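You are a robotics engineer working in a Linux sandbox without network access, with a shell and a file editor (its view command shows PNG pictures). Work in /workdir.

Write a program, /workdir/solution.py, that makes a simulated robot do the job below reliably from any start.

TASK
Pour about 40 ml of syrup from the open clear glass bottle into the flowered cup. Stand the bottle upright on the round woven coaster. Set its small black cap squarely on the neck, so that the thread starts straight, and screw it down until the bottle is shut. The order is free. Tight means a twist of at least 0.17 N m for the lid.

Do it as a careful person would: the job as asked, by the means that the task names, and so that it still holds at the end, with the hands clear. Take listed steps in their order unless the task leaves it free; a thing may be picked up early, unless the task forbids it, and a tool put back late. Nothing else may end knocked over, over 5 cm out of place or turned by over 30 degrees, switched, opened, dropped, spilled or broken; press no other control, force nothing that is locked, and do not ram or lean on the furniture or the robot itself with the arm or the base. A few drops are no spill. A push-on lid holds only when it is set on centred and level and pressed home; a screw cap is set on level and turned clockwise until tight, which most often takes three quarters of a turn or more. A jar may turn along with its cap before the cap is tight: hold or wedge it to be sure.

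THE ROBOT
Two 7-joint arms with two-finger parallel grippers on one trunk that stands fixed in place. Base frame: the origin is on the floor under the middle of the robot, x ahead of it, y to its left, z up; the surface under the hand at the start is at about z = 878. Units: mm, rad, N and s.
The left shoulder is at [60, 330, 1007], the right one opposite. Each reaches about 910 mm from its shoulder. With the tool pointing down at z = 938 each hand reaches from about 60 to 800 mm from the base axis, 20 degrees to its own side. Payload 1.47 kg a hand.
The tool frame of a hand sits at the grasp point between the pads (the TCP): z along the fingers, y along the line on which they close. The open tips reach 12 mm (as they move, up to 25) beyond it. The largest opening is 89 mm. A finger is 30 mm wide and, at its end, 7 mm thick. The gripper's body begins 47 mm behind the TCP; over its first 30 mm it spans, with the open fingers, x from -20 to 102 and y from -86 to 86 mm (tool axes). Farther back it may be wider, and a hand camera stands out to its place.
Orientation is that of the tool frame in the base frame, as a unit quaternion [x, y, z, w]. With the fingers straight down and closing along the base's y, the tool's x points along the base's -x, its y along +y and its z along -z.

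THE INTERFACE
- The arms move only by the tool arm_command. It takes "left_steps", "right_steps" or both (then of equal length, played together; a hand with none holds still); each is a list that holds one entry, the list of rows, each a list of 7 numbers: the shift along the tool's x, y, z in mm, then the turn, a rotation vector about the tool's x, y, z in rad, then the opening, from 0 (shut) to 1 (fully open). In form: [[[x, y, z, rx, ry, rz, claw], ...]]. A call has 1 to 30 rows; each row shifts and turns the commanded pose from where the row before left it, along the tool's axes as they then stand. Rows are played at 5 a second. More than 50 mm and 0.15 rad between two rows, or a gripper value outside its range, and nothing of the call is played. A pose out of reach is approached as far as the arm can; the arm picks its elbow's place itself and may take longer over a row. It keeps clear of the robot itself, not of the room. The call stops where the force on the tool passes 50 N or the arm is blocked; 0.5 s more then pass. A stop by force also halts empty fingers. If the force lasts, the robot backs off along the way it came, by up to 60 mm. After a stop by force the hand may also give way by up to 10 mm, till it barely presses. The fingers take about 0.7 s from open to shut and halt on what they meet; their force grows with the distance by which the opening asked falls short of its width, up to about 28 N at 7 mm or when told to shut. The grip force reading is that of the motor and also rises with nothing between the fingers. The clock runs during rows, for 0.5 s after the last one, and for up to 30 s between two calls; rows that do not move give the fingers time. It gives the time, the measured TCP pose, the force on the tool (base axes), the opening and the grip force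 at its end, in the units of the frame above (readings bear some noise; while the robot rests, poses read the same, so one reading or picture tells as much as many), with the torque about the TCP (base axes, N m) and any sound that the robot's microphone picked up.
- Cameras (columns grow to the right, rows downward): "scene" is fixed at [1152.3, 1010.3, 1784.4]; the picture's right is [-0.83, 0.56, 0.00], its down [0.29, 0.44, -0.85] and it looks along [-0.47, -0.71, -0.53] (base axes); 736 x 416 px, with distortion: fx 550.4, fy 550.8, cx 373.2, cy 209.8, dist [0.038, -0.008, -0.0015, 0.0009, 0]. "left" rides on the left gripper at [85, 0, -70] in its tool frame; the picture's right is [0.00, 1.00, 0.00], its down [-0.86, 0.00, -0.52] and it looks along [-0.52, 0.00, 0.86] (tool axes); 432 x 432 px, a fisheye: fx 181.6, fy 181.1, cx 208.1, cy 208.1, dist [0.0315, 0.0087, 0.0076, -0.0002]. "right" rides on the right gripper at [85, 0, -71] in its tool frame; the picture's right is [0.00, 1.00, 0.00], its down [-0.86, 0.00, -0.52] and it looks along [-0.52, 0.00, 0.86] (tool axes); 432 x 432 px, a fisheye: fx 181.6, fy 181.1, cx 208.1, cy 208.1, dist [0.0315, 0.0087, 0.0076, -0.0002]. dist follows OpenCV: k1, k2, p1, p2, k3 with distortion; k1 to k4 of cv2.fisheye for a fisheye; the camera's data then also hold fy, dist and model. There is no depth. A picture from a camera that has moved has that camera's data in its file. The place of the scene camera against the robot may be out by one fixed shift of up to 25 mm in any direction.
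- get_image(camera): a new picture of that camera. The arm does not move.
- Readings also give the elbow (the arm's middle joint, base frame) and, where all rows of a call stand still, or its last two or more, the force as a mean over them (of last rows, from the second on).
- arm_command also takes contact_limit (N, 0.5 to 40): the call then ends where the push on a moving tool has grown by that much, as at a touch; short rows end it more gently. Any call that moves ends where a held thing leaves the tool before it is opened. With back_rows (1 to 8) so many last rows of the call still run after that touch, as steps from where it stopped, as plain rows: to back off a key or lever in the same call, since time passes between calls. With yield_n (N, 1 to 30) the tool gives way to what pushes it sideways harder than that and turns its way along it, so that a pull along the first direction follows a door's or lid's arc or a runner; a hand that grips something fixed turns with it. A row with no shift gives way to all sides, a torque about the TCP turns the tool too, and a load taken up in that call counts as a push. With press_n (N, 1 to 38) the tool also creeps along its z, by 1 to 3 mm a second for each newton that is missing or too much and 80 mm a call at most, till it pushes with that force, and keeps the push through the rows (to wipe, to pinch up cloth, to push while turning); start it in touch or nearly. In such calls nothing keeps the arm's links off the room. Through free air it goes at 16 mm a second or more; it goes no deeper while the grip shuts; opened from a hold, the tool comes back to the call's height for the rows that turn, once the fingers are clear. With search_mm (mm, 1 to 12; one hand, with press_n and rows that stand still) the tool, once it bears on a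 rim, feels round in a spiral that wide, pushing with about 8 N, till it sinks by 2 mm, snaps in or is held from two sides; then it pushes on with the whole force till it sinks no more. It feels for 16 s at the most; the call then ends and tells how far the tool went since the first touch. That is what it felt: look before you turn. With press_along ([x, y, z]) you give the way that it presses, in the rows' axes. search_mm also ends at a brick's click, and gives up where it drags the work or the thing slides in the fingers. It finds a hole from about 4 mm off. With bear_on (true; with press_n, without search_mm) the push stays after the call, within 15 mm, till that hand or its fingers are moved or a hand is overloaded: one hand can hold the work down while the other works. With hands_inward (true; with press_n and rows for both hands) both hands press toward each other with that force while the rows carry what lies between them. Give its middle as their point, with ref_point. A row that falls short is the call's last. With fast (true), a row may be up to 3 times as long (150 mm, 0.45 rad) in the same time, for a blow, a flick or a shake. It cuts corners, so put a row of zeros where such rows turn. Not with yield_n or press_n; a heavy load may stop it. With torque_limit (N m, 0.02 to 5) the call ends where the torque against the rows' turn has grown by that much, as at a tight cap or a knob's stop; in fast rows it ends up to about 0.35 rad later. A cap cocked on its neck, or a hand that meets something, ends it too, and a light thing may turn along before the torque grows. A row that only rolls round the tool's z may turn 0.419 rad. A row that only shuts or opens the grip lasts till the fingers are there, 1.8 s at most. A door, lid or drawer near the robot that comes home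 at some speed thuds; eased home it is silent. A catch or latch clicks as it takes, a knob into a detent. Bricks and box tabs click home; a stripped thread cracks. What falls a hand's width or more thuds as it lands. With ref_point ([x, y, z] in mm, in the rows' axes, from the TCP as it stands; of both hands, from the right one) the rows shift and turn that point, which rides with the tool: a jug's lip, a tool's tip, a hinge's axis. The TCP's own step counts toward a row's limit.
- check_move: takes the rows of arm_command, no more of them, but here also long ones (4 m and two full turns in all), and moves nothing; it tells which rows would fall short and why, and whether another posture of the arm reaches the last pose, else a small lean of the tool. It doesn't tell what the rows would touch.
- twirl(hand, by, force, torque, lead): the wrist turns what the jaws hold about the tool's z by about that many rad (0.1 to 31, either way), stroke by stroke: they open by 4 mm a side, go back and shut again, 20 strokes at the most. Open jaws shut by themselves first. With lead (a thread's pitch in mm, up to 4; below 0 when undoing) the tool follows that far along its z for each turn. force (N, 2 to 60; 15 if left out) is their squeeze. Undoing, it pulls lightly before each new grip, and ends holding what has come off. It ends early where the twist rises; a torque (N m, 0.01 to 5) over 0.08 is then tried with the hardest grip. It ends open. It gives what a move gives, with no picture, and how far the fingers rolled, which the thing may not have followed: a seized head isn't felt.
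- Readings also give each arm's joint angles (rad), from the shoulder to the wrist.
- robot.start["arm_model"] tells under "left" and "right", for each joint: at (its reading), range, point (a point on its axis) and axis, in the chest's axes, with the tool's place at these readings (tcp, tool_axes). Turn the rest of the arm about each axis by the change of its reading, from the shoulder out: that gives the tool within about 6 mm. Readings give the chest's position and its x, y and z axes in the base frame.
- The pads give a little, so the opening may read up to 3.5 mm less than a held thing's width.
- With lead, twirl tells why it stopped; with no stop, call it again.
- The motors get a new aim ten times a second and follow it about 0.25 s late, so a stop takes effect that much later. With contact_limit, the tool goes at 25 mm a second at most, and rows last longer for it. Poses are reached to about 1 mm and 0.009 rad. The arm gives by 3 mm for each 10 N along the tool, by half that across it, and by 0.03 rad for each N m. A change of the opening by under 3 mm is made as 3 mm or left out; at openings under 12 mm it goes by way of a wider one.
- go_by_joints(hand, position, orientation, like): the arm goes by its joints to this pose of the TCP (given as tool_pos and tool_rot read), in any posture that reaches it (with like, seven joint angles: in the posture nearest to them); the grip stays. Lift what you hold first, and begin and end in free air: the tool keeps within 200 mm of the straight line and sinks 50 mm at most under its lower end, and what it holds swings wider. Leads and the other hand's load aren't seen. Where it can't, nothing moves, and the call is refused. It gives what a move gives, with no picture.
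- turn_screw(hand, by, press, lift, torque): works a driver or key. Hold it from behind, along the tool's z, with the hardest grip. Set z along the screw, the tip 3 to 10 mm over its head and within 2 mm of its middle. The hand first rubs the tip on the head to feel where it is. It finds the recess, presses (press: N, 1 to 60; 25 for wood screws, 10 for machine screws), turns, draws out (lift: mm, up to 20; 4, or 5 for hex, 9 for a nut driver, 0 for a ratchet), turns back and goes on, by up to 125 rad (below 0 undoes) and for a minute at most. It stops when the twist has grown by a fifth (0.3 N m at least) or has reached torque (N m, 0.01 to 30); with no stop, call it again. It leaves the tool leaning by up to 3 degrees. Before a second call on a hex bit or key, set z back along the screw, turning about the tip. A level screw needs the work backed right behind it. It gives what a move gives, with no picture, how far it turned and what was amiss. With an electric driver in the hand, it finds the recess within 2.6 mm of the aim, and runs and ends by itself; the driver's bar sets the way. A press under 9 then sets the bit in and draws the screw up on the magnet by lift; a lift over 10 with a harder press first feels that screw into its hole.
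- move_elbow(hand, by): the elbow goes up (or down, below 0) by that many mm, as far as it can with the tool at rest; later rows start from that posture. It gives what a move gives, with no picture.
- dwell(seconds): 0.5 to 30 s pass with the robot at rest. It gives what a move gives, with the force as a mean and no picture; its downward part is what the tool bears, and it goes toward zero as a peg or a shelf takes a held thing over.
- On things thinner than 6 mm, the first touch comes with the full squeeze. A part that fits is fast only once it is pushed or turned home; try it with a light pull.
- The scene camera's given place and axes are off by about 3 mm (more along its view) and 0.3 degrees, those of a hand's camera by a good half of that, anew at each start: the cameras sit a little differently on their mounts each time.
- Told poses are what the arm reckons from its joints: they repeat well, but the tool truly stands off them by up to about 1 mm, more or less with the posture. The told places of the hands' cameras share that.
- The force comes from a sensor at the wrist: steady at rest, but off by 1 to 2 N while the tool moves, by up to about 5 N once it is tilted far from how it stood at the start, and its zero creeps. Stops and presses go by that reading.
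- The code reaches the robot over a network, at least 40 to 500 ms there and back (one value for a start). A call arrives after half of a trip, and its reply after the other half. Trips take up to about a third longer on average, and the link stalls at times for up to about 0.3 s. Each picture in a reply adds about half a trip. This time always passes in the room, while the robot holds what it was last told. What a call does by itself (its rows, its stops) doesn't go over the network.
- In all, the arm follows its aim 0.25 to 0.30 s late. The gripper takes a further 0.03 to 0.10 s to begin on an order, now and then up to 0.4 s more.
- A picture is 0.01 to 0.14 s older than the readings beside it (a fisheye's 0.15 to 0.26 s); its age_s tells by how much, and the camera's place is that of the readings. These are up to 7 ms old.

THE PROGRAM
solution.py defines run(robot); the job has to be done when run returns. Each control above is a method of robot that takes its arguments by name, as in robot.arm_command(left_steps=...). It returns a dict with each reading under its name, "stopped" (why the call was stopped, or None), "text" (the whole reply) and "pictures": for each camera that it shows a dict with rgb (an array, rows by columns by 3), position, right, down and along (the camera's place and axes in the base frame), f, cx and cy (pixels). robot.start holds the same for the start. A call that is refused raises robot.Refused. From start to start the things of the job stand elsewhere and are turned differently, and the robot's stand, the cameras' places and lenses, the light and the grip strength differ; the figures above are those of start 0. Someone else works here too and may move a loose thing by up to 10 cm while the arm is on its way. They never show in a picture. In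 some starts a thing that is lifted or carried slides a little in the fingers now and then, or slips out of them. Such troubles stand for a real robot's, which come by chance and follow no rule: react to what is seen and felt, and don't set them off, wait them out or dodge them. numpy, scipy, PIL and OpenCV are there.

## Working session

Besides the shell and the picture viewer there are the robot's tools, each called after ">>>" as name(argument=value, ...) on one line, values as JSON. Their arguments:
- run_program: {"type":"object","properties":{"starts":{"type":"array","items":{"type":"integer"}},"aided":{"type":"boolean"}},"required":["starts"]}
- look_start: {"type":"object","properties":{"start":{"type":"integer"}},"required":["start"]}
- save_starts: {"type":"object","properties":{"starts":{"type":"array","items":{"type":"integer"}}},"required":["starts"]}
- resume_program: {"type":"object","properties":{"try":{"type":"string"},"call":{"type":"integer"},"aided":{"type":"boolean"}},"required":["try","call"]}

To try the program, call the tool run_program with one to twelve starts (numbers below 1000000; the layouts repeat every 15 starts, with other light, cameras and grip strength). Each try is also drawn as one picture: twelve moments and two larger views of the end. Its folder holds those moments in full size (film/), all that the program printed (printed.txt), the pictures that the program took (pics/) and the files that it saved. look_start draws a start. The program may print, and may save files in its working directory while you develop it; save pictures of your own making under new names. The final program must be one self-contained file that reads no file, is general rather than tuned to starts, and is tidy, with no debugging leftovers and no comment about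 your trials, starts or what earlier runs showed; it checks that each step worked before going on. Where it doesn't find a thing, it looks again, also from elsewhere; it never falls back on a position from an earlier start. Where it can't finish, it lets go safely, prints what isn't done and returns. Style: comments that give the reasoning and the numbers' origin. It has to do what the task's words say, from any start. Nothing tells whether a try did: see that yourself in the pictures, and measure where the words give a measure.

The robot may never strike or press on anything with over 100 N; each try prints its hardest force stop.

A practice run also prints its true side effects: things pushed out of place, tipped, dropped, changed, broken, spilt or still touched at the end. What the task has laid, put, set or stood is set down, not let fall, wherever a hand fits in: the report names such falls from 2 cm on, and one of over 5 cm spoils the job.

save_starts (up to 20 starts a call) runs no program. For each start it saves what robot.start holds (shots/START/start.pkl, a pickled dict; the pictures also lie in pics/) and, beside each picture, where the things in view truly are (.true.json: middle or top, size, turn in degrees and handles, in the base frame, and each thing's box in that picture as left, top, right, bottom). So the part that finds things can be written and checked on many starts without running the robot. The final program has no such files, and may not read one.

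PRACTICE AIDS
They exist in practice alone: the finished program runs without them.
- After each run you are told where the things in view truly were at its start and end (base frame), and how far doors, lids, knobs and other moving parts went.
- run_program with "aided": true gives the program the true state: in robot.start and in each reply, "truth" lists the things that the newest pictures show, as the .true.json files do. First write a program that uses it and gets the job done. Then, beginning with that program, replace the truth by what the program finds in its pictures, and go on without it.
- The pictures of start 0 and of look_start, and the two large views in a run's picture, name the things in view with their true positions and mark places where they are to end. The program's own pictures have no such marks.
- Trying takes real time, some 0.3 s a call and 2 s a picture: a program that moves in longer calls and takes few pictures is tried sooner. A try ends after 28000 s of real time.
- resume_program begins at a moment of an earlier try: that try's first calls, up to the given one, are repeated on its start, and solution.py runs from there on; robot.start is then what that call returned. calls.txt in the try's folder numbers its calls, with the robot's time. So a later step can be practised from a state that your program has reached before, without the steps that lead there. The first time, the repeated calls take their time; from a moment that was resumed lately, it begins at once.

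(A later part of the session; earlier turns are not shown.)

```bash
cd /workdir && cat src/00_head.py src/20_body.py src/45_level.py
```

```text
"""Pour 40 ml of syrup into the cup, screw the cap on, stand the bottle on the coaster.

The left hand holds the bottle from the side with its camera underneath, where it
reads the syrup level through the glass. The right hand watches the cup and works
the cap from above. Things are found with the hand cameras alone, which are near
and better placed than the scene camera, and each is looked at again just before it
is used. Every route is first rehearsed on a model of the arm. A step that finds
something amiss raises a Setback and is begun anew from what can then be seen.

Units are mm, rad, N and s, in the robot's base frame, unless a name says otherwise.
"""
from collections import namedtuple
from contextlib import suppress
from itertools import product

import cv2
import numpy as np
from scipy import ndimage
from scipy.spatial.distance import cdist
from scipy.spatial.transform import Rotation

rad = np.radians
UP = np.array([0.0, 0.0, 1.0])
HANDS = ("left", "right")
OTHER = {"left": "right", "right": "left"}
SIDE = {"left": 1.0, "right": -1.0}  # sign of y on a hand's own side

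# ---- The things: measured sizes of the parts, with heights from the foot ----
TABLE = 880.0  # nominal top; whatever is set down or picked low is guided by touch
BOTTLE_A, BOTTLE_B, BOTTLE_H = 37.5, 26.0, 183.0  # half axes of the oval body, height
SYRUP_A, SYRUP_B, SYRUP_FLOOR = 36.3, 24.8, 3.0  # the same inside the glass, and its floor
ML_PER_MM = np.pi * SYRUP_A * SYRUP_B / 1000
NECK_R = 13.0
COLLAR_R, COLLAR_H = 16.3, 160.0  # a black ring, the only part of the neck that shows well
CUP_R, CUP_FOOT_R, CUP_H, HANDLE_REACH = 35.0, 28.0, 68.0, 76.0
CAP_R, CAP_H = 18.0, 22.0
COASTER_R, COASTER_H = 46.0, 6.0
TRAY_R, TRAY_SETBACK = 150.0, 800.0  # the condiment tray, mid-table and this far from the near edge
OVERLAP = 16.0  # of cap and neck when the cap rests on the thread
PITCH = 3.0  # of that thread

# ---- The hand, after the robot's data ----
FULL_OPENING = 89.0
LENS = np.array([85.0, 0.0, -70.0])  # the hand camera in the tool frame
LENS_TILT = rad(31)  # between its view and the fingers
TIP = 23.0  # how far the tips reach beyond the TCP when they are a cap's width apart
SAFE_Z = 1220.0  # joint moves sink 50 mm and the camera hangs 105 mm: still over the bottle

# ---- Holding the bottle ----
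# At 75 mm the pads are on the straight part of the body (it tapers from 100 mm on)
# and near its centre of mass. Pitched by 30 degrees and 6 mm short of the axis, the
# camera clears the table by 20 mm and the gripper's body the shoulder by 8 mm.
GRIP_H, GRIP_SHORT, GRIP_PITCH = 75.0, 6.0, rad(30)
NARROWEST = 2 * BOTTLE_B - 6  # the pads give by 3.5 mm; a narrower grip is off the body
BROADSIDE = 58.0  # a wider grip is 30 degrees or more askew on the oval
BACK_OFF = 100.0  # along the fingers: their tips are then 40 mm clear of the bottle
CARRY_H = 25.0  # low, so that a slip does little harm, yet with room to sag in the grip
CARRY_PACE = 10.0, 0.06  # mm and rad a row: no sloshing, and a slip does not topple it
MAX_SAG = 12.0  # the lip then still has 20 mm to the cup's wall

# ---- Pouring ----
AMOUNT = 40.0  # ml
POUR_OFFSET = 150.0  # from the cup to the upright bottle: the fingers' linkage clears the handle
DRY_TILT = 75.0  # degrees: nothing runs out yet
# On its broad side the bottle holds back what lies behind its shoulder. By its shape, with
# so many ml in it the syrup starts to run at these tilts; 4 degrees on, it gives 15 ml/s.
BRINK = (30, 55, 70, 85, 100, 130, 200), (102.7, 98.8, 96.9, 95.4, 94.2, 92.3, 88.0)
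PAST_BRINK, ML_PER_ROW = 4.0, 3.0

# ---- Handling the cap ----
TIGHT = 0.24  # N m: the 0.17 asked for, and a margin for the wrist sensor's error
CAP_OPENING = 62.0  # 13 mm to spare on each side
TIP_GAP = 3.5  # between the finger tips and the table when they shut on the cap
CAP_HOVER = 75.0  # of the hand over its grip on the cap, for the last look
CAP_CARRY_H = 40.0  # leaves the fingers room to turn it over
NECK_HOVER = 30.0  # of the cap over the bottle's mouth, so that the collar shows under it
CAP_SPOT = np.array([590.0, -190.0, TABLE])  # in easy reach of the right hand, beyond where it can screw


class Setback(Exception):
    """A step did not work out; the caller looks again and retries."""


class NoWay(Setback):
    """The arm has no clear way to do what was planned."""


# ======================================================================= geometry

def heading(azimuth):
    """The level unit vector."""
    return np.array([np.cos(azimuth), np.sin(azimuth), 0.0])


def azimuth_of(v):
    return float(np.arctan2(v[1], v[0]))


def wrap(angle, period=2 * np.pi):
    return (angle + period / 2) % period - period / 2


def at(place, z):
    """The point at height z over a place."""
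    return np.array([place[0], place[1], z], float)


def apart(a, b):
    """Distance in plan."""
    return float(np.hypot(a[0] - b[0], a[1] - b[1]))


def turn(vector):
    """The matrix of a rotation vector."""
    return Rotation.from_rotvec(vector).as_matrix()


def turn_between(R0, R1):
    """Rotation vector from R0 to R1, in the axes of R0."""
    return Rotation.from_matrix(R0.T @ R1).as_rotvec()


def tool_axes(azimuth, pitch):
    """Fingers along `azimuth`, `pitch` below level, closing level, camera underneath."""
    z = heading(azimuth) * np.cos(pitch) - UP * np.sin(pitch)
    y = heading(azimuth + np.pi / 2)
    return np.column_stack([np.cross(y, z), y, z])


def view_pose(target, azimuth, elevation, distance):
    """Tool pose that shows `target` from `elevation`, clear of the fingers.

    They cover the picture from 10 degrees off its middle, so the target is put 8
    degrees to the other side."""
    lens = target - distance * tool_axes(azimuth, elevation)[:, 2]
    R = tool_axes(azimuth, elevation + LENS_TILT - rad(8))
    return lens - R @ LENS, R


def side_grip(foot, azimuth):
    """Tool pose that holds an upright bottle whose foot is at `foot`."""
    return foot + GRIP_H * UP - GRIP_SHORT * heading(azimuth), tool_axes(azimuth, GRIP_PITCH)


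# The held bottle in the tool frame: its foot, and its axes (x ahead, z up its axis).
HELD_AXES = tool_axes(0.0, GRIP_PITCH).T
HELD_FOOT = HELD_AXES @ np.array([GRIP_SHORT, 0.0, -GRIP_H])


def in_steps(start, poses, step, angle):
    """The poses, with enough in between that none is more than a step from the last."""
    (p0, R0), out = start, []
    for p1, R1, *rest in poses:
        w = turn_between(R0, R1)
        n = max(1, int(np.ceil(max(np.linalg.norm(p1 - p0) / step, np.linalg.norm(w) / angle))))
        shares = np.arange(1, n + 1) / n
        for share, R in zip(shares, R0 @ turn(shares[:, None] * w)):
            out.append((p0 + (p1 - p0) * share, R, *rest))
        p0, R0 = p1, R1
    return out



# ======================================================================== motion

# The height of the point to look at, and the best distance and elevation (degrees). From
# steeply above, the syrup's bottom edge fades and the cup's flowers do not show.
VANTAGES = {"bottle": (30, 330, 38), "cup": (CUP_H, 320, 50), "cap": (10, 260, 62), "coaster": (0, 320, 62)}


class Body:
    """The robot with its latest readings, and moves that are planned and checked."""

    def __init__(self, robot):
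        self.robot, self.now = robot, robot.start
        chest, axes = np.array(self.now["chest position"]), np.array(self.now["chest axes"])
        self.arms = {h: Arm(robot.start["arm_model"][h], chest, axes) for h in HANDS}
        self.claw = {h: 1.0 for h in HANDS}
        self.places = {}  # name -> where the thing was last seen standing
        self.carrier = None  # the hand that has lifted the bottle

    # ---- readings

    def call(self, control, **arguments):
        reply = getattr(self.robot, control)(**arguments)
        if "left_tool_pos" in reply:
            self.now = reply
        return reply

    def pose(self, hand):
        return np.array(self.now[hand + "_tool_pos"]), Rotation.from_quat(self.now[hand + "_tool_rot"]).as_matrix()

    def azimuth(self, hand):
        """Where the fingers point in plan (for a hand that closes level)."""
        return azimuth_of(self.pose(hand)[1][:, 1]) - np.pi / 2

    def joints(self, hand):
        return np.array(self.now[hand + "_joint angles"])

    def width(self, hand):
        return self.now[hand + "_grip_width"]

    def picture(self, hand, whole=False):
        """A new picture; `whole` leaves the robot in. It is up to 0.26 s old, so let the arm settle."""
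        self.call("dwell", seconds=0.5)
        picture = self.call("get_image", camera=hand)["pictures"][hand]
        return View(picture, self.pose(hand), None if whole else self.width(hand), self.balls(OTHER[hand]))

    # ---- planning

    def balls(self, hand, ahead=()):
        """Balls (x, y, z, radius) that cover an arm and its load, now and along the poses ahead."""
        arm, Q = self.arms[hand], [self.joints(hand)[None]]
        for p, R, *_ in in_steps(self.pose(hand), ahead, 50.0, 0.3):
            Q.append(arm.solve(p, R, Q[-1], 8, 0.02)[0])
        centres, tcp, tool = arm.balls(np.vstack(Q))
        balls = np.dstack([centres, np.tile(BALL_RADII, (len(Q), 1))])
        if self.carrier == hand or ahead:
            load = tcp[:, None] + BOTTLE_BALLS[:, :3] @ tool.transpose(0, 2, 1)
            balls = np.hstack([balls, np.dstack([load, np.tile(BOTTLE_BALLS[:, 3], (len(Q), 1))])])
        return balls.reshape(-1, 4)

    def posts(self, *names):
        """The posts for the named things.

        Their outlines are generous, but are cut back where they would keep the bottle from leaving its place."""
        foot = self.pose(self.carrier)[0] if self.carrier else self.places.get("bottle", MAST.place)
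        return [Post(place, radius if name == "bottle" else min(radius, apart(place, foot) - 54), place[2] + height)
                for name, place in self.places.items() if name in names for radius, height in OUTLINES[name]]

    def plans(self, hand, routes, any_posture, ignore=(), others_way=()):
        """The workable ways to follow one of the routes, cheapest first.

        With `any_posture` a route begins with a joint move to its first pose, which
        must be high up; otherwise it begins where the tool is. The things named in
        `ignore` are no obstacles; the other hand needs room for the poses `others_way`."""
        arm, q_now = self.arms[hand], self.joints(hand)
        options, tracks, known = [], [], {}
        for route in routes:
            if any_posture:
                first = route.poses[0]
                key = tuple(np.round(np.append(first[0], first[1]), 3))
                if key not in known:
                    known[key] = arm.postures(*first[:2])
                postures = known[key]
            else:
                first, postures = self.pose(hand), [None]
            if postures:
                options += [(route, q) for q in postures]
                tracks += [in_steps(first[:2], route.poses, 35.0, 0.16)] * len(postures)
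        if not options:
            return []
        robot_posts = [Post(a.shoulder, 65, a.shoulder[2] + 60) for a in self.arms.values()] + [MAST]
        room = Room(self.posts(*({"cup", "cap", "tray"} - set(ignore))), self.posts(*({"bottle"} - set(ignore))),
                    robot_posts, self.balls(OTHER[hand], others_way))
        starts = np.array([q_now if q is None else q for _, q in options])
        costs = rehearse(arm, room, tracks, starts) + 0.1 * np.abs(starts - q_now).max(axis=1)
        plans = [Plan(cost + route.cost, hand, route, q) for cost, (route, q) in zip(costs, options) if cost < np.inf]
        return sorted(plans, key=lambda plan: plan.cost)

    def ranking(self, hand, routes, ignore=()):
        """What the routes that work in some posture are about, each once with its cost, cheapest first."""
        chosen = {}
        for plan in self.plans(hand, routes, True, ignore):
            chosen.setdefault(id(plan.route.about), (plan.route.about, plan.cost))
        return list(chosen.values())

    def in_reach(self, hand, poses):
        """Ask the robot whether it can follow the poses from where it is."""
        rows = self.rows(hand, poses, 1000.0, 1.6)[:30]
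        return "fall short" not in self.call("check_move", **{hand + "_steps": [rows]})["text"]

    def begin(self, plans):
        """Take up the cheapest plan that the robot also finds in reach; gives its route."""
        for plan in sorted(plans, key=lambda plan: plan.cost)[:8]:
            if plan.posture is not None and not self.swing(plan.hand, *plan.route.poses[0][:2], plan.posture):
                continue
            if self.in_reach(plan.hand, plan.route.poses):
                return plan.route
            if plan.posture is not None:  # the arm has moved, so plans from where it stood are void
                return self.begin([p for p in plans if p.posture is not None and p.cost > plan.cost])
        raise NoWay("no clear way for the arm")

    # ---- moves

    def rows(self, hand, poses, step, angle):
        """The rows of arm_command that lead through the poses."""
        p0, R0 = self.pose(hand)
        rows = []
        for p, R, *_ in in_steps((p0, R0), poses, step, angle):
            rows.append([*map(float, R0.T @ (p - p0)), *map(float, turn_between(R0, R)), self.claw[hand]])
            p0, R0 = p, R
        return rows

    def still(self, hand, n):
        return [[0.0] * 6 + [self.claw[hand]]] * n

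    def play(self, hand, rows, **options):
        """Play rows, 30 a call. Gives why they were stopped, or None."""
        for first in range(0, len(rows), 30):
            stopped = self.call("arm_command", **{hand + "_steps": [rows[first:first + 30]]}, **options)["stopped"]
            if stopped:
                return stopped
        return None

    def move(self, hand, poses, step=40.0, angle=0.13, within=3.0):
        """Follow the poses, at `step` and `angle` a row, and check the arrival.

        Rows start from the arm's aim, which after a touch lies a few mm off where it
        stands; a miss of more than `within` is therefore made up for once."""
        for way, allowed in ((poses, within), (poses[-1:], 6.0)):
            stopped = self.play(hand, self.rows(hand, way, step, angle))
            p, R = self.pose(hand)
            miss = max(np.linalg.norm(p - poses[-1][0]), 100 * np.linalg.norm(turn_between(R, poses[-1][1])))
            if stopped or miss > 15:
                break
            if miss < allowed:
                return
        raise Setback(f"the {hand} hand did not arrive ({stopped or 'out of reach'})")

    def shift(self, hand, by, step=20.0):
        p, R = self.pose(hand)
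        self.move(hand, [(p + by, R)], step)

    def lower(self, hand, depth, force, step=2.0):
        """Creep down until something pushes back. Tells whether it did."""
        p, R = self.pose(hand)
        return bool(self.play(hand, self.rows(hand, [(p - depth * UP, R)], step, 0.05), contact_limit=force))

    def grip(self, hand, opening):
        """Open or shut the fingers to `opening` mm; gives the width they stop at."""
        self.claw[hand] = float(np.clip(opening / FULL_OPENING, 0, 1))
        self.play(hand, self.still(hand, 1))
        return self.width(hand)

    def rise(self, hand):
        """Lift an empty hand to where joint moves are safe, drawing in if it is stretched."""
        p, R = self.pose(hand)
        if p[2] > SAFE_Z - 30:
            return
        inward = -heading(azimuth_of(p - self.arms[hand].shoulder))
        routes = [Route([(at(p + inward * d, SAFE_Z), R, FREE)], abs(d) / 100, None) for d in (0, 60, 120, 200, -60)]
        plans = self.plans(hand, routes, False)
        self.play(hand, self.rows(hand, (plans[0].route if plans else routes[1]).poses, 40.0, 0.13))

    def swing(self, hand, p, R, posture):
        """Joint move of an empty hand to a high pose. Tells whether it got there."""
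        self.rise(hand)
        try:
            self.call("go_by_joints", hand=hand, position=p.tolist(),
                      orientation=Rotation.from_matrix(R).as_quat().tolist(), like=posture.tolist())
        except self.robot.Refused:
            return False
        return np.linalg.norm(self.pose(hand)[0] - p) < 10

    def go_to_one_of(self, hand, options, others_way=()):
        """Bring an empty hand to the best of the options (position, axes, cost)."""
        direct = [Route([(p, R, FREE)], cost, None) for p, R, cost in options]
        from_above = [Route([(at(p, max(p[2], SAFE_Z)), R, FREE), (p, R, FREE)], cost + 0.7, None)
                      for p, R, cost in options]
        route = self.begin(self.plans(hand, direct, False, others_way=others_way)
                           + self.plans(hand, from_above, True, others_way=others_way))
        self.move(hand, route.poses[-1:])

    def take_vantage(self, hand, name, aside=0.0, others_way=()):
        """Point the camera at a thing, as nearly from its best side as the sight is clear.

        That is from the arm's own shoulder, and `aside` degrees farther out."""
        height, distance, best_elevation = VANTAGES[name]
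        target = self.places[name] + height * UP
        azimuth = azimuth_of(target - self.arms[hand].shoulder) - SIDE[hand] * rad(aside)
        balls = self.balls(OTHER[hand], others_way)
        posts = [post for post in self.posts("bottle", "cup") if apart(post.place, target) > 20]
        options = []
        for elevation, more, farther in product((62, 50, 38, 27), (0, 25, -25, 50, -50, 80, -80), (1, 1.3, 1.7)):
            p, R = view_pose(target, azimuth + rad(more), rad(elevation), distance * farther)
            sight = np.linspace(p + R @ LENS, target, 12)
            gap = min((cdist(sight[:-1], balls[:, :3]) - balls[:, 3]).min(), gap_to_posts(sight[None], 0, posts)[0])
            off_best = abs(best_elevation - elevation) / 15 + abs(more) / 40 + 4 * (farther - 1)
            options.append((p, R, off_best + np.clip(25 - gap, 0, 40) / 6))
        self.go_to_one_of(hand, options, others_way)

    def park(self, hand):
        """Put an empty hand out of the other's way, high on its own side."""
        side, p = SIDE[hand], self.pose(hand)[0]
        if side * p[1] < 380 or p[0] > 420 or p[2] < SAFE_Z - 30:
            spot = np.array([380.0, side * 400, SAFE_Z + 30])
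            self.go_to_one_of(hand, [(spot, tool_axes(-side * rad(a), rad(75)), 0.0) for a in (20, 50, 80)])


def syrup_edge(view, arc, direction, shifts):
    """How far along `direction` an arc must shift to lie on the syrup's edge.

    Glare or the label spoil only a part of the arc, and no part counts for more than
    the others. The middle of the peak places the edge to a fraction of a pixel."""
    arcs = arc + shifts[:, None, None] * direction
    inside, outside = (view.sample(side).mean(axis=2) for side in sides(view, arcs, 0))
    steps = np.nan_to_num(outside - inside)
    fit = graded(steps, 1.5 * max(steps.mean(axis=1).max(), 1))
    best = fit.argmax()
    weights = np.maximum(fit - 0.7 * fit[best], 1e-9) * (np.abs(shifts - shifts[best]) < 3)
    return np.average(shifts, weights=weights)


def near_arc(view, foot, yaw):
    """The part of the syrup's oval that faces the camera, from the bottle's axis."""
    axes = np.diag([SYRUP_A, SYRUP_B, 1.0]) @ turn(-yaw * UP)
    return spokes(azimuth_of(np.linalg.solve(axes.T, view.lens - foot)) + np.linspace(-0.9, 0.9, 37)) @ axes


def read_level(view, foot, yaw):
    """The ml in a standing bottle that is seen end on and from above.

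    The syrup's near bottom edge tells how far away it is, its far top edge how deep."""
    arc, floor, ahead = near_arc(view, foot, yaw), foot + SYRUP_FLOOR * UP, heading(azimuth_of(foot - view.lens))
    farther = syrup_edge(view, floor + arc, ahead, np.arange(-8, 8, 0.2))
    return ML_PER_MM * syrup_edge(view, floor + farther * ahead - arc, UP, np.arange(4, 60, 0.2))


def read_sag(view):
    """How far the upright bottle has slid down in the hand whose camera this is."""
    p, R = view.tool_pose
    floor = p + R @ HELD_FOOT + SYRUP_FLOOR * UP
    arc = near_arc(view, floor, azimuth_of(R @ HELD_AXES[:, 0]))
    return syrup_edge(view, floor + arc, -UP, np.arange(-12, CARRY_H + 8, 0.25))
```

```bash
cd /workdir && sed -n 286,442p src/60_job.py
```

```text
            self.inspect_bottle()
            self.park(*HANDS)
            goals = make_goals()
            routes = [route for end, askew in product((0, 180), (0, 10, -10))
                      for route in self.taking_routes(self.places["bottle"], self.yaw + rad(end + askew), goals,
                                                      abs(askew) / 10, self.yaw + rad(end + askew))]
            direct = body.plans("left", routes, True)
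            detours = [] if direct and direct[0].cost < 7 + 3 * restaged else self.restage(goals)
            if not detours:
                return self.grasp("left", body.begin(direct).about, BROADSIDE)
            hand, azimuth, spot, end = body.begin(detours).about
            self.grasp(hand, azimuth, 2 * BOTTLE_A + 4)
            routes = [Route(way + retreat(spot, end), cost, way)
                      for way, cost in self.carries(hand, self.foot(), azimuth, spot, end)]
            self.carry(body.begin(body.plans(hand, routes, False)).about)
            self.set_down()
            self.release()
        raise NoWay("no good grip on the bottle")

    def bring_bottle(self, make_goals):
        """Carry the bottle in the left hand to one of the goals, and give that goal."""
        body = self.body
        for _ in range(3):
            if self.holder != "left":
                self.take_bottle(make_goals)
            body.park("right")
            routes = self.onward(self.foot(), body.azimuth("left"), make_goals())
            try:
                way, goal = body.begin(body.plans("left", routes, False)).about
            except Setback:  # not from this posture: take it anew
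                self.put_aside()
                continue
            self.carry(way)
            return goal
        raise NoWay("no clear way for the bottle")

    def best_goals(self, goals):
        """The goals that the left arm can manage best."""
        goals = [goal._replace(cost=goal.cost + self.misgiving(goal.foot)) for goal in goals]
        routes = [Route([held(goal.foot, goal.azimuth, CARRY_H)] + goal.then, goal.cost, goal) for goal in goals]
        return [goal for goal, _ in self.body.ranking("left", routes, ignore=["bottle"])[:12]]

    # ---- pouring

    def pouring_goals(self):
        """Spots beside the cup where the bottle can stand, with bare table behind it to read the level against.

        Those that hide the cup from the right hand are second best."""
        cup, goals = self.places["cup"], []
        to_watcher = heading(azimuth_of(self.body.arms["right"].shoulder - cup))
        for azimuth, side in product(rad(np.arange(-180, 180, 10)), (1, -1)):
            foot = cup - POUR_OFFSET * heading(azimuth + side * np.pi / 2)
            if self.is_bare(foot, 50):
                spoilt = sum(not self.is_bare(foot + heading(azimuth) * ahead, 25) for ahead in (70, 100, 130, 160))
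                goal = Goal(foot, azimuth, [], 3.5 * spoilt + 1.5 * ((foot - cup) @ to_watcher > 100), side)
                goal.then.extend([held(foot, azimuth, 0), before(foot, azimuth, *GAUGING[0])]
                                 + approach(foot, azimuth)[2:] + pour_path(cup, goal, 0, 105))
                goals.append(goal)
        return self.best_goals(goals)

    def gauge(self):
        """The ml in the standing bottle: the middle one of three readings, if another bears it out.

        A pixel is worth about 3 ml."""
        low, level, high = sorted(self.regrip(GAUGING))
        if min(level - low, high - level) > 3:
            self.bad_spots.append(self.places["bottle"])
            raise Setback("the level cannot be read here")
        return level

    def roll_upright(self, cup, goal):
        """Roll the bottle back; if its foot touches the table it has slid, so go higher."""
        body = self.body
        for higher in np.arange(0, 120, 12.0):
            tilt = np.degrees(np.arccos(min((body.pose("left")[1] @ HELD_AXES)[2, 2], 1)))
            path = [(p + higher * UP, R) for p, R, _ in pour_path(cup, goal, tilt, 0)]
            if higher:
                body.play("left", body.rows("left", path[:1], 6.0, 0.08))
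            if not body.play("left", body.rows("left", path[1:], 5.0, 0.08), contact_limit=10):
                return

    def check_cup(self, goal, cup):
        """Give the cup's place as the right hand sees it now, if it is still near `cup`."""
        missing = not self.observe("right", "cup") and self.view.shows(cup)
        if missing or apart(cup, self.places["cup"]) > 20:
            self.bad_spots.append(goal.foot)
            raise Setback("the cup is not where it was")
        return self.places["cup"]

    def pulse(self, goal, tilts):
        """Tip the bottle over the cup, through the tilts, and stand it on the table again."""
        body, cup = self.body, self.places["cup"]
        self.lift()
        cup = self.check_cup(goal, cup)  # before the hand swings near it, and again before the syrup runs
        try:
            body.move("left", pour_path(cup, goal, 0, DRY_TILT), 10.0, 0.08)
            cup = self.check_cup(goal, cup)
            # In and out go in one call, so that the network has no say in how long it runs.
            body.move("left", [pour_pose(cup, goal.azimuth, goal.side, tilt) for tilt in tilts], 30.0, 0.1)
        finally:
            self.roll_upright(cup, goal)
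        self.set_down()

    def pour(self):
        """Pour in short pulses and read the level after each, so as to creep up on the amount."""
        self.look("right", "cup")
        goal = self.bring_bottle(self.pouring_goals)
        planned = self.places["cup"]
        self.set_down()
        self.body.take_vantage("right", "cup", others_way=goal.then)
        for _ in range(8):
            left = self.gauge()
            if apart(planned, self.places["cup"]) > 20:
                raise Setback("the cup is no longer beside the bottle")
            self.full = self.full or left
            missing = AMOUNT - (self.full - left)
            print(f"{self.full - left:.1f} ml poured, {left:.1f} ml left.")
            if missing < 2.5:  # the smallest pulse gives about twice that
                return
            # A pulse may give half as much again as reckoned, so large ones aim short.
            self.pulse(goal, pulse_tilts(left, min(missing, 3 + missing * 2 / 3)))
        raise Setback("the syrup does not run")

    # ---- capping

    @property
    def cap_is_ready(self):
        """Whether the cap stands with its open end down."""
        return self.opening[2] < -0.5

    def capping_goals(self):
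        """Spots that the right hand reaches from straight above, with the left arm clear of the cap.

        At the cap's height that reach ends 550 mm from the shoulder; the hand needs 115 mm round the cap."""
        left, right = (self.body.arms[hand].shoulder for hand in HANDS)
        cap, goals = self.places["cap"], []
        for spot, slant in product(self.free_spots(30), rad((10, -20, -45, -70))):
            azimuth = azimuth_of(spot - left) + slant
            clear = min(apart(spot - heading(azimuth) * back, cap) for back in range(0, 400, 40))
            if 290 < apart(spot, right) < 530 and clear > 115:
                cost = max(190 - clear, 0) / 25 + max(apart(spot, right) - 440, 0) / 30 + apart(spot, cap) / 400
                goals.append(Goal(spot, azimuth, [held(spot, azimuth, 0)] + approach(spot, azimuth)[2:], cost))
        return self.best_goals(goals)

    def shut_on_cap(self, hand, R, rim):
        """From high above: look once more, go down round the cap and grip it."""
        body, expected, stood = self.body, self.places["cap"], self.cap_is_ready
        width = CAP_H if abs(self.opening @ R[:, 1]) > 0.7 else 2 * CAP_R
        body.grip(hand, CAP_OPENING)
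        body.move(hand, [(expected - rim + CAP_HOVER * UP, R)])
        if not self.observe(hand, "cap") or apart(expected, self.places["cap"]) > 15 or stood > self.cap_is_ready:
            raise Setback("the cap is not as it was")
        p = self.places["cap"] - rim
        body.move(hand, [(p + 40 * UP, R)], 20.0)
        # The tips feel for the table; a touch much sooner is on the cap itself.
        if body.lower(hand, 52, 3.0, 3.0) and body.pose(hand)[0][2] < p[2] + 5:
            body.move(hand, [(at(p, body.pose(hand)[0][2] + TIP_GAP), R)])
```

```bash
cd /workdir && cat src/50_ways.py dev/x7.py dev/arm9.py dev/build.sh dev/ed.py; cat dev/fake.py | head -220
```

```text
# ============================================== ways with the bottle and the cap

# Where the bottle is to be brought, and the poses that must be possible from there.
# For pouring, `side` is 1 where the cup lies to the left of the fingers, else -1.
Goal = namedtuple("Goal", "foot azimuth then cost side", defaults=(0,))


def held(foot, azimuth, height):
    """The hand with the upright bottle `height` over the table."""
    return (*side_grip(at(foot, TABLE + height), azimuth), LOADED)


def before(foot, azimuth, back, higher):
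    """A pose short of the grip, pitched more so that the camera sees the syrup against the table."""
    p, R = side_grip(foot, azimuth)
    return p - back * R[:, 2] + higher * UP, tool_axes(azimuth, rad(45)), CLOSE if back < 150 else FREE


# (back, higher) for looking at the bottle. FAR clears one that was moved by 10 cm. From
# NEAR and GAUGING the syrup is seen at over 25 degrees, where it mirrors no window.
FAR, MIDWAY, NEAR, GAUGING = (200, 0), (130, 18), (60, 35), ((60, 62), (60, 48), (60, 35))


def approach(foot, azimuth):
    """From high up to the grip."""
    p, R, _ = before(foot, azimuth, *FAR)
    return [(at(p, SAFE_Z), R, FREE), (p, R, FREE), before(foot, azimuth, *NEAR), (*side_grip(foot, azimuth), CLOSE)]


def retreat(foot, azimuth):
    """From the grip on the standing bottle back and up."""
    p, R = side_grip(foot, azimuth)
    back = p - BACK_OFF * R[:, 2]
    return [(p, R, LOADED), (back, R, CLOSE), (back + 120 * UP, R, CLOSE)]


def carries(shoulder, table, posts, foot, azimuth, to_foot, to_azimuth):
    """Ways (poses, cost) for the upright bottle: straight or round one corner.

    They stay low over the table, where a bottle that slips out is left standing. At the
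    corner the fingers slant from the arm's line as they do, on average, at the two ends."""
    slant = (wrap(azimuth - azimuth_of(foot - shoulder)) + wrap(to_azimuth - azimuth_of(to_foot - shoulder))) / 2
    balls = np.vstack([HAND_BALLS, BOTTLE_BALLS])
    offsets = (balls[:, :3] - HELD_FOOT) @ HELD_AXES + CARRY_H * UP

    def rate(corners):
        """The corners, the azimuth at each, and the costs of the way's length and of its narrowest gap."""
        turns = np.arctan2(*(corners - shoulder)[:, 1::-1].T) + slant
        length, gap, shares = 0, 25.0, np.linspace(0, 1, 12)[:, None, None]
        for end, end_turn in ((foot, azimuth), (to_foot, to_azimuth)):
            places, turning = corners + shares * (end - corners), turns + shares[..., 0] * wrap(end_turn - turns)
            centres = places.reshape(-1, 1, 3) + offsets @ turn(-turning.reshape(-1, 1) * UP)
            gaps = gap_to_posts(centres, balls[:, 3], posts).reshape(len(shares), -1)
            length, gap = length + np.linalg.norm(end - corners, axis=1), np.minimum(gap, gaps[:-1].min(axis=0))
        return corners, turns, length / 700, np.where(gap > 2, 3 * (1 - gap / 25) ** 2, np.inf)

    corners, turns, far, tight = rate(((foot + to_foot) / 2)[None])
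    if tight[0] > 0.3:
        corners = grid((table.near, table.tray[0]), (table.right, table.left), 30, TABLE).reshape(-1, 3)
        corners, turns, far, tight = rate(corners[table.margin(corners) > 45])
    for _ in range(3):
        best = np.argmin(far + tight)
        if tight[best] < np.inf:
            yield [held(foot, azimuth, CARRY_H), held(corners[best], turns[best], CARRY_H),
                   held(to_foot, to_azimuth, CARRY_H)], far[best]
        tight[np.linalg.norm(corners - corners[best], axis=1) < 120] = np.inf


def pour_pose(cup, azimuth, side, tilt):
    """The bottle rolled sideways by `tilt` degrees toward the cup.

    It begins beside the cup and low, where the table catches it if it slides. Then the
    gripper (86 mm wide each way) climbs past the handle, and the lip comes over the
    cup's middle, as the slow stream falls plumb, and down to 27 mm over the rim."""
    toward = heading(azimuth + side * np.pi / 2)
    R = turn(np.cross(UP, toward) * rad(tilt)) @ tool_axes(azimuth, GRIP_PITCH)
    lip = R @ (HELD_FOOT + HELD_AXES @ [0, side * NECK_R, BOTTLE_H])
    aside = np.interp(tilt, (0, 60, 85), (POUR_OFFSET, POUR_OFFSET, lip @ toward))
    height = np.interp(tilt, (0, 40, DRY_TILT, 85, 93), (GRIP_H + CARRY_H, GRIP_H + CARRY_H, 150, 150, 122))
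    place = cup - aside * toward - GRIP_SHORT * heading(azimuth)
    return at(place, TABLE + max(height, CUP_H + 27 - lip[2])), R, LOADED


def pour_path(cup, goal, start, end):
    """The poses from one tilt to another."""
    return [pour_pose(cup, goal.azimuth, goal.side, tilt)
            for tilt in np.linspace(start, end, 2 + int(abs(end - start) // 15))]


def pulse_tilts(left, amount):
    """The tilt in each row of a pulse that pours about `amount` of the `left` ml.

    The tilt follows the falling level, which keeps the stream even, so the number of
    rows sets the amount. The way out is twice as quick as the way in."""
    rows = int(np.clip(round(amount / ML_PER_ROW), 1, 10))
    running = np.interp(left - ML_PER_ROW * np.arange(rows), *BRINK) + PAST_BRINK
    way_in, way_out = np.arange(running[0], DRY_TILT, -2.5)[:0:-1], np.arange(running[-1] - 5, DRY_TILT, -5)
    return [*way_in, *running, *way_out, DRY_TILT]


def cap_grip(azimuth, pitch):
    """Tool axes for gripping the cap, and the middle of its rim as seen from the TCP.

    The cap's axis passes 7 mm behind the ends of the fingers, whose lowest corner
    (they are 30 mm wide) stays TIP_GAP over the table."""
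    R = tool_axes(azimuth, pitch)
    return R, (TIP - 7) * R[:, 2] - (TIP_GAP + 7 * np.sin(pitch) + 15 * abs(np.cos(pitch))) * UP


def down_to_cap(shoulder, place, azimuth, pitch):
    """From high up to the grip.

    High up the wrist (230 mm behind the TCP) reaches only 470 mm out with ease, so it draws in there."""
    R, rim = cap_grip(azimuth, pitch)
    p = place - rim
    inward = -heading(azimuth_of(p - shoulder)) * max(apart(p - 230 * R[:, 2], shoulder) - 470, 0)
    return [(at(p + inward * 1.5, SAFE_Z), R, FREE), (p + CAP_HOVER * UP, R, FREE), (p, R, FREE)]


def down_with_cap(place, azimuth, pitch):
    """From just over a spot down to it, and up again without the cap."""
    R, rim = cap_grip(azimuth, pitch)
    return [(place - rim + height * UP, R, FREE) for height in (CAP_CARRY_H, 0, CAP_HOVER)]


def cap_moves(opening):
    """Moves that help a cap whose open end points along `opening` to stand upright.

    Pitching the hand from 60 to 150 degrees, or back, gives the cap a quarter turn and
    keeps camera and wrist off the table. A move is (azimuth and pitch at the pick, pitch
    at the put, azimuth at the put from where the open end shall then point, cost)."""
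    around, low, high = rad(np.arange(0, 360, 30)), rad(60), rad(150)
    if opening[2] < -0.5:
        return [(a, pitch, pitch, flip, 0) for a, pitch, flip in product(around, (low, np.pi / 2), (0, np.pi))]
    if opening[2] > 0.5:
        return [(a, low, high, 0, 0) for a in around] + [(a, high, low, np.pi, 0) for a in around]
    a = azimuth_of(opening)
    turns = [move for flip in (0, np.pi) for move in ((a, low, high, flip, 0), (a + np.pi, high, low, flip, 0))]
    # At worst it is only taken to a better place, gripped across or by its two ends.
    return turns + [(a + flip, pitch, pitch, flip, 8) for flip, pitch in product(around[::3], rad((60, 90, 120)))]

def run(robot):
    robot.start={**robot.start,'arm_model':ARM}
    b=Body(robot); b.claw['right']=0.0; h='right'
    def show(t):
        n=b.now; r=b.call('dwell',seconds=0.5); v=b.call('get_image',camera=h)
        print(t,n['time'],n[h+'_tool_pos'],n[h+'_contact_force'],r[h+'_mean force'],r[h+'_grip_width'],'sag %.1f'%read_sag(View(v['pictures'][h],b.pose(h))),[(t['centre'],t.get('tilt')) for t in v.get('truth',[]) if 'bottle' in t['name']])
    print(b.now[h+'_contact_force'])
    goal=(np.array([702.8,-111.1,980.0]),Rotation.from_quat([-0.44,0.747,0.248,0.433]).as_matrix()); start=b.pose(h)
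    for k in range(5):
        s=b.play(h,b.rows(h,[goal],5.0,0.03),contact_limit=2.0); show(s)
        if not s: break

ARM={'left': {'at': [0.94806, -0.3749, -0.29915, 1.7277, -0.11013, 1.77343, -2.49652], 'range': [[-3.05433, 3.05433], [-2.02458, 2.05949], [-3.05433, 3.05433], [-0.05236, 3.15905], [-3.05433, 3.05433], [-1.65806, 3.10669], [-3.05433, 3.05433]], 'point': [[60.0, 330.0, 0.0], [60.0, 330.0, 0.0], [-2.6, 417.2, 272.6], [37.2, 388.3, 291.0], [297.9, 202.2, 435.0], [297.9, 202.2, 435.0], [358.5, 156.5, 338.0]], 'axis': [[0.0, 0.0, -1.0], [0.8123, 0.5832, 0.0], [0.2136, -0.2975, -0.9305], [0.6163, 0.7801, -0.1079], [-0.7821, 0.5902, -0.2002], [0.6024, 0.7982, -0.0002], [0.001, -0.0005, 1.0]], 'slides': [False, False, False, False, False, False, False], 'tcp': [358.3, 156.6, 188.2], 'tool_axes': [[-1.0, 0.0015, 0.001], [0.0015, 1.0, 0.0005], [-0.001, 0.0005, -1.0]]}, 'right': {'at': [-0.72972, -0.29706, -0.03124, 1.32139, -0.01065, 2.11586, 2.37469], 'range': [[-3.05433, 3.05433], [-2.02458, 2.05949], [-3.05433, 3.05433], [-0.05236, 3.15905], [-3.05433, 3.05433], [-1.65806, 3.10669], [-3.05433, 3.05433]], 'point': [[60.0, -330.0, 0.0], [60.0, -330.0, 0.0], [-3.9, -272.8, 280.2], [32.4, -307.5, 295.5], [213.9, -482.9, 539.7], [213.9, -482.9, 539.7], [268.8, -535.7, 442.8]], 'axis': [[0.0, 0.0, 1.0], [0.6667, 0.7453, 0.0], [-0.2181, 0.1951, 0.9562], [0.6886, 0.7251, 0.0091], [0.6163, -0.5919, 0.5195], [0.6927, 0.7213, 0.0], [0.0009, -0.0008, -1.0]], 'slides': [False, False, False, False, False, False, False], 'tcp': [268.9, -535.8, 293.0], 'tool_axes': [[-1.0, -0.0018, -0.0009], [-0.0018, 1.0, -0.0008], [0.0009, -0.0008, -1.0]]}}
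#!/bin/bash
# usage: build.sh [extra files]   -> solution.py
cd /workdir; cat src/*.py "$@" > solution.py; python3 -m py_compile solution.py
def sub(f,*pairs):
    s=open(f).read()
    for a,b in zip(pairs[::2],pairs[1::2]):
        assert a in s,(f,a)
        s=s.replace(a,b)
    open(f,'w').write(s)
exec(open('/workdir/dev/lib.py').read())
CAPS={2:(630,-200),5:(530,-100),11:(630,-300),14:(580,-150)}
class Refused(Exception): pass
class Fake:
    Refused=Refused
    def __init__(s,i,seed=0):
        st,V,T=shot(i); s.table=find_table(V); s.start=st; b=body_of(st); s.arms=b.arms
        s.q={h:b.joints(h) for h in HANDS}; s.w={h:89. for h in HANDS}; s.t=0; s.pics=0; s.calls=0
        s.P={n:at(t['centre'],TABLE) for n,t in T.items()}; s.yaw=rad(T['bottle']['yaw'])
        if 'cap' not in s.P: s.P['cap']=at(CAPS[i%15],TABLE)
        rng=np.random.default_rng(seed*100+i); s.moved=None
        if 0<seed<100:
            for _ in range(200):
                n=rng.choice(list(s.P)); n=[n,n,n,'cap','cap','cup','cup','coaster','coaster','bottle'][seed//10]; p=s.P[n]+heading(rng.uniform(0,7))*rng.uniform(50,100)
                if s.table.margin(p)>45 and all(apart(p,s.P[m])>100 for m in s.P if m!=n) and min(apart(p,a.shoulder) for a in s.arms.values())<{'cap':640}.get(n,875):
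                    s.P[n]=p; s.moved=n; break
            s.yaw+=rng.uniform(-1.5,1.5)
        s.hold=None; s.grasps=0; s.caph=None; s.opening=-UP; s.drop=seed>=100; s.rng=rng; s.capn=0; s.on=False
    def pose(s,h):
        p,R,_,_=s.arms[h].forward(s.q[h][None]); return p[0],R[0]
    def reply(s,**k):
        s.calls+=1; d=dict(stopped=None,text='',time=s.t)
        for h in HANDS:
            p,R=s.pose(h); d[h+'_tool_pos']=p; d[h+'_tool_rot']=Rotation.from_matrix(R).as_quat(); d[h+'_joint angles']=s.q[h]; d[h+'_grip_width']=s.w[h]
        d.update(k); return d
    def follow(s,h,rows):
        p,R=s.pose(h); q=s.q[h][None]; ok=True
        for r in rows:
            p1=p+R@r[:3]; R1=R@turn(r[3:6])
            for pp,RR in in_steps((p,R),[(p1,R1)],30,0.12):
                q,re=s.arms[h].solve(pp,RR,q,10,0.02); ok&=bool(re[0])
            p,R=p1,R1
        return q[0],ok
    def check_move(s,**k):
        h='left' if 'left_steps' in k else 'right'
        return dict(text='ok' if s.follow(h,k[h+'_steps'][0])[1] else 'would fall short')
    def arm_command(s,contact_limit=None,press_n=None,**k):
        h='left' if 'left_steps' in k else 'right'; rows=k[h+'_steps'][0]; s.t+=len(rows)*.2+.5; stop=None
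        p,R=s.pose(h)
        if contact_limit and contact_limit<9:
            z=TABLE+GRIP_H if s.hold and s.hold[0]==h else (TABLE-cap_grip(0,np.arccos(-R[2,0]))[1][2]-3.5 if p[2]<1000 else TABLE+183+26-16*(contact_limit>5))
            rows=[[*(R.T@(UP*(z-p[2]))),0,0,0,rows[0][6]]]; stop='touch'
        if press_n: rows=[[*(R.T@(UP*-26)),0,0,0,rows[0][6]]]
        s.q[h],ok=s.follow(h,rows); p,R=s.pose(h); claw=rows[-1][6]*89
        if s.hold and s.hold[0]==h:
            s.P['bottle']=at(p+R@HELD_FOOT,TABLE); s.yaw=azimuth_of(R[:,1])+s.hold[1]
            if claw>0: s.hold=None; s.w[h]=claw
        elif s.caph and s.caph[0]==h:
            if s.drop and p[2]>1000:
                s.drop=False; s.caph=None; s.w[h]=0.; stop='left the tool'; rng=s.rng
                while True:
                    c=at(p*.5+s.P['cap']*.5,TABLE)+heading(rng.uniform(0,7))*rng.uniform(0,250)
                    if s.table.margin(c)>20 and all(apart(c,s.P[m])>62 for m in s.P if m!='cap'): break
                s.P['cap']=c; s.opening=[-UP,UP,heading(rng.uniform(0,7)),heading(rng.uniform(0,7)),heading(rng.uniform(0,7))][rng.integers(5)]; s.moved=(c[:2].round().tolist(),s.opening.round(1).tolist(),int(apart(c,s.P['bottle'])))
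            elif claw>0:
                s.opening=R@s.caph[1]; s.P['cap']=at(p+16*R[:,2],TABLE); s.caph=None; s.w[h]=claw
        elif claw==0 and s.w[h]>36:
            if apart(p+R@HELD_FOOT,s.P['bottle'])<10 and p[2]<1000:
                s.hold=(h,s.yaw-azimuth_of(R[:,1])); s.w[h]=2*np.hypot(37.5*np.cos(s.hold[1]),26*np.sin(s.hold[1])); s.grasps+=1; s.ws=getattr(s,'ws',[])+[(h[0],int(s.w[h]))]
            else: s.w[h]=35.3 if abs(s.opening@R[:,1])<.7 else 21.5; s.cappitch=getattr(s,'cappitch','')+' %s%.0f'%(h[0],np.degrees(np.arccos(-R[2,0]))); s.caph=(h,R.T@s.opening)
        elif claw>0: s.w[h]=claw
        return s.reply(stopped=stop)
    def go_by_joints(s,hand,position,orientation,like):
        q,ok=s.arms[hand].solve(np.array(position),Rotation.from_quat(orientation).as_matrix(),np.array([like]),20,0.02)
        if not ok[0]: raise Refused()
        s.q[hand]=q[0]; s.t+=6; return s.reply()
    def dwell(s,seconds): s.t+=seconds; return s.reply()
    def twirl(s,**k): s.t+=35; return s.reply(stopped='torque',**{'fingers rolled':4.5})
def picture(b,hand,whole=False):
    v=Dummy(); p,R=v.tool_pose=b.pose(hand); v.lens=p+R@LENS; v.shows=lambda p:True; v.steepness=lambda p:View.steepness(v,p); F.pics+=1; F.t+=1; return v
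Body.picture=picture
find_table_real=find_table
import traceback
_init=Setback.__init__
def _i(self,msg):
    st=[f.name for f in traceback.extract_stack() if f.filename.startswith('src/')][2:]
    _init(self,'>'.join(st[:4])+':'+msg[:25]); TR.append('>'.join(x[:9] for x in st[:5]))
Setback.__init__=_i; TR=[]
def run_one(i,seed):
    global F,find_table,search,fit_bottle,read_level,read_sag,locate_neck,locate_held_cap,cap_opening,print
    find_table=find_table_real; F=Fake(i,seed); find_table=lambda v:F.table
    search=lambda v,t,n,k,e=None,in_vain=():(np.array([*F.P[n],F.yaw,30.]),.2)
    fit_bottle=lambda v,p:np.array([*F.P['bottle'],F.yaw,30.]); locate_held_cap=lambda v,r:r; cap_opening=lambda v,g:F.opening
    lv=iter([110]*3+[90]*3+[70]*90); read_level=lambda *a:next(lv)
    read_sag=lambda v:0.; locate_neck=lambda v,p:F.P['bottle'].copy()
    msgs=[]; import builtins; print=lambda *a:msgs.append(' '.join(map(str,a))); t=time.time()
    try: run(F)
    except Setback as e: msgs.append('GIVEUP '+str(e))
    print=builtins.print
    print(i,seed,F.moved,'cpu %.0f sim %.0f pics %d'%(time.time()-t,F.t,F.pics),len(getattr(F,'ws',[])),getattr(F,'cappitch',0),list(dict.fromkeys(TR)),[m for m in msgs if 'Error' in m][:1] or '',msgs[-1],flush=True); TR.clear()
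if __name__=='__main__':
    for seed in eval(sys.argv[2]):
        for i in eval(sys.argv[1]): run_one(i,seed)
```

```bash
cd /workdir && sed -n 1,166p src/10_arm.py | grep -n -A14 -E "OUTLINES|HAND_BALLS =" | head -80; sed -n 276,288p src/60_job.py; ls runs | tail -5; grep -n -i "slid\|slip" runs/040*/printed.txt | head -40
```

```text
6:HAND_BALLS = np.array(
7-    FINGER_BALLS
8-    + [(0, s * 52, -30, 17) for s in (-1, 1)] + [(0, s * 72, -55, 14) for s in (-1, 1)]  # linkage
9-    + [(3, s * 28, -82, 34) for s in (-1, 1)] + [(3, 0, -125, 52), (-35, 0, -100, 27)]  # body
10-    + [(92, 0, -82, 21), (60, 0, -105, 14)]  # camera and stalk
11-    + [(0, 0, -175, 50), (0, 0, -240, 55)], float)  # wrist
12-# The forearm, as (share of the way from wrist to elbow, shift along the wrist's axis,
13-# radius): it bends out to meet the wrist joint from the side. One ball is the upper arm.
14-FOREARM_BALLS = np.array([(0, 0, 65), (0, 55, 50), (0.3, 0, 60), (0.27, 55, 50),
15-                          (0.55, 12, 68), (0.8, 0, 70), (1, 0, 75)])
16-BALL_RADII = np.concatenate([HAND_BALLS[:, 3], FOREARM_BALLS[:, 2], [65]])
17-BOTTLE_BALLS = np.array([(*(HELD_FOOT + HELD_AXES[:, 2] * h), r)
18-                         for h, r in ((18, 42), (60, 38), (100, 38), (135, 27), (168, 18))])
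19-
20-# Starting guesses that lead to each kind of posture: three places of the elbow,
--
102:OUTLINES = {  # radius and height of the posts that stand for a thing
103-    "bottle": ((BOTTLE_A, 120), (25, BOTTLE_H + 10)),
104-    "cup": ((CUP_R + 6, CUP_H + 2), (HANDLE_REACH, CUP_H - 6)),  # the handle may point anywhere
105-    "cap": ((CAP_R + 4, CAP_H),),
106-    "tray": ((TRAY_R, 310),)}  # with its tall condiments
107-
108-
109-def gap_to_posts(centres, radii, posts):
110-    """Smallest gap between each set of balls and the posts."""
111-    gap = np.full(len(centres), np.inf)
112-    for post in posts:
113-        aside = np.linalg.norm(centres[..., :2] - post.place[:2], axis=-1) - post.radius
114-        above = centres[..., 2] - post.top
115-        gap = np.minimum(gap, (np.hypot(np.maximum(aside, 0), np.maximum(above, 0)) - radii).min(axis=1))
116-    return gap
            if any(plan.cost < stages[first][1] + 6 for plan in plans):  # the rest can hardly do better
                break
        return plans

    def take_bottle(self, make_goals):
        """Get the bottle into the left hand, along its long axis, in a posture fit for the goals.

        Where that is awkward (a cost of 7 is two or three close calls), it is first stood elsewhere."""
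        body = self.body
        for restaged in range(3):
            self.inspect_bottle()
            self.park(*HANDS)
            goals = make_goals()
040_start341393
040_start351970
040_start362547
041_start267354
042_start267354
runs/040_start277931/printed.txt:1:The bottle slid 22 mm in the fingers.
runs/040_start277931/printed.txt:3:The bottle slid 19 mm in the fingers.
runs/040_start277931/printed.txt:6:The bottle slid 26 mm in the fingers.
runs/040_start320239/printed.txt:1:The bottle slid 22 mm in the fingers.
runs/040_start320239/printed.txt:2:The bottle slid 23 mm in the fingers.
runs/040_start320239/printed.txt:3:The bottle slid 24 mm in the fingers.
runs/040_start320239/printed.txt:5:The bottle slid 22 mm in the fingers.
runs/040_start320239/printed.txt:6:The bottle slid 22 mm in the fingers.
runs/040_start320239/printed.txt:7:The bottle slid 19 mm in the fingers.
runs/040_start341393/printed.txt:4:The bottle slid 18 mm in the fingers.
```

```bash
cd /workdir && sed -n 40,62p runs/040_start267354/calls.txt | cut -c1-200; cat runs/042_start267354/printed.txt; cat dev/logger.py; grep -n "stopped\|stop" runs/040_start320239/calls.txt | head -5
```

```text
40 90.7 s dwell
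41 90.8 s get_image
42 93.2 s arm_command
43 94.8 s arm_command
44 94.9 s check_move
45 96.2 s arm_command
46 97.2 s dwell
47 97.3 s get_image
48 103.9 s arm_command
49 105.1 s arm_command
50 106.1 s arm_command
51 107.8 s arm_command
52 109.2 s check_move
53 111.0 s arm_command
54 112.1 s dwell
55 112.2 s get_image
56 114.1 s check_move
57 115.0 s arm_command
58 116.1 s dwell
59 116.2 s get_image
60 118.2 s check_move
61 119.2 s arm_command
62 120.3 s dwell
[0.1, 0.2, -2.6]
stopped in row 10 (right hand): the force on the tool changed by as much as was asked; the commanded pose now lies on the row's line, as far along as the tool got 99.9 [847.1, -92.5, 981.1] [0.1, 0.6, 0.3] [-0.1, 0.55, 1.47] 71.7 sag 20.0 [([856.0, -92.0, 971.0], 0)]
stopped in row 4 (right hand): the force on the tool changed by as much as was asked; the commanded pose now lies on the row's line, as far along as the tool got 102.5 [838.9, -91.8, 981.5] [0.5, 1.3, 3.3] [0.93, 1.5, 3.32] 71.1 sag 17.4 [([849.0, -91.0, 972.0], 3)]
stopped in row 3 (right hand): the force on the tool changed by as much as was asked; the commanded pose now lies on the row's line, as far along as the tool got 104.9 [835.1, -93.0, 982.0] [0.2, 0.1, 2.1] [0.12, 0.1, 1.48] 70.7 sag 16.5 [([846.0, -92.0, 973.0], 5)]
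stopped in row 2 (right hand): the force on the tool changed by as much as was asked; the commanded pose now lies on the row's line, as far along as the tool got 107.2 [834.3, -93.1, 981.5] [1.1, 0.7, 0.4] [0.7, 0.79, 0.18] 70.7 sag 18.2 [([844.0, -91.0, 972.0], 3)]
stopped in row 4 (right hand): the force on the tool changed by as much as was asked; the commanded pose now lies on the row's line, as far along as the tool got 109.6 [828.4, -94.4, 981.3] [0.4, 0.4, -0.4] [0.2, 0.03, -0.6] 70.4 sag 20.1 [([838.0, -93.0, 972.0], 1)]

import pickle, traceback, sys, os
np.set_printoptions(precision=2, suppress=True, linewidth=200)
NAMES={'syrup bottle':'bottle','floral cup':'cup','woven coaster':'coaster','lid':'cap'}
class Logged:
    def __init__(s, robot): s._r=robot; s.start=robot.start; s.Refused=robot.Refused; s.log=[]; s.truth={}; s.job=None; s.last=None; s._note(robot.start)
    def _note(s,r):
        for t in r.get('truth',[]):
            if t['name'] in NAMES and t['centre'][0]<990: s.truth[NAMES[t['name']]]={**t,'centre':list(np.array(t['centre'])-19.5*heading(rad(t['yaw'])))} if t['name']=='floral cup' else t
    def __getattr__(s,name):
        def f(**kw):
            st='>'.join(x.name for x in traceback.extract_stack() if x.name not in ('f','call','attempt','run','<module>','<lambda>') and 'solution' in x.filename)
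            r=getattr(s._r,name)(**kw); b=s.job and s.job.body
            s.log.append((name,(st,b and b.carrier,b and {k:v.copy() for k,v in b.places.items()}),kw,dict(r))); s._note(r)
            if (r.get('stopped') and 'contact_limit' not in kw) or name=='twirl' or 'search_mm' in kw or 'short' in r['text'][:300]:
                print(' ',len(s.log),r.get('time'),st,name,r.get('stopped'),{k:v for k,v in r.items() if not k.startswith(('left','right','chest','stopped')) and k not in('text','truth','pictures','stopped','time')}, r['text'][:200] if name=='check_move' else '')
            return r
        return f
    def save(s): pickle.dump((dict(s.start),s.log),open('log.pkl','wb'))
_job_init=Job.__init__
def _ji(self,robot): _job_init(self,robot); robot.job=self
Job.__init__=_ji
_run=run
def run(robot):
    global ROBOT
    ROBOT=robot=Logged(robot)
    try: _run(robot)
    except Exception: traceback.print_exc(file=sys.stdout)
    finally:
        robot.save(); print('calls',len(robot.log),'time',robot.job.body.now['time'])
```

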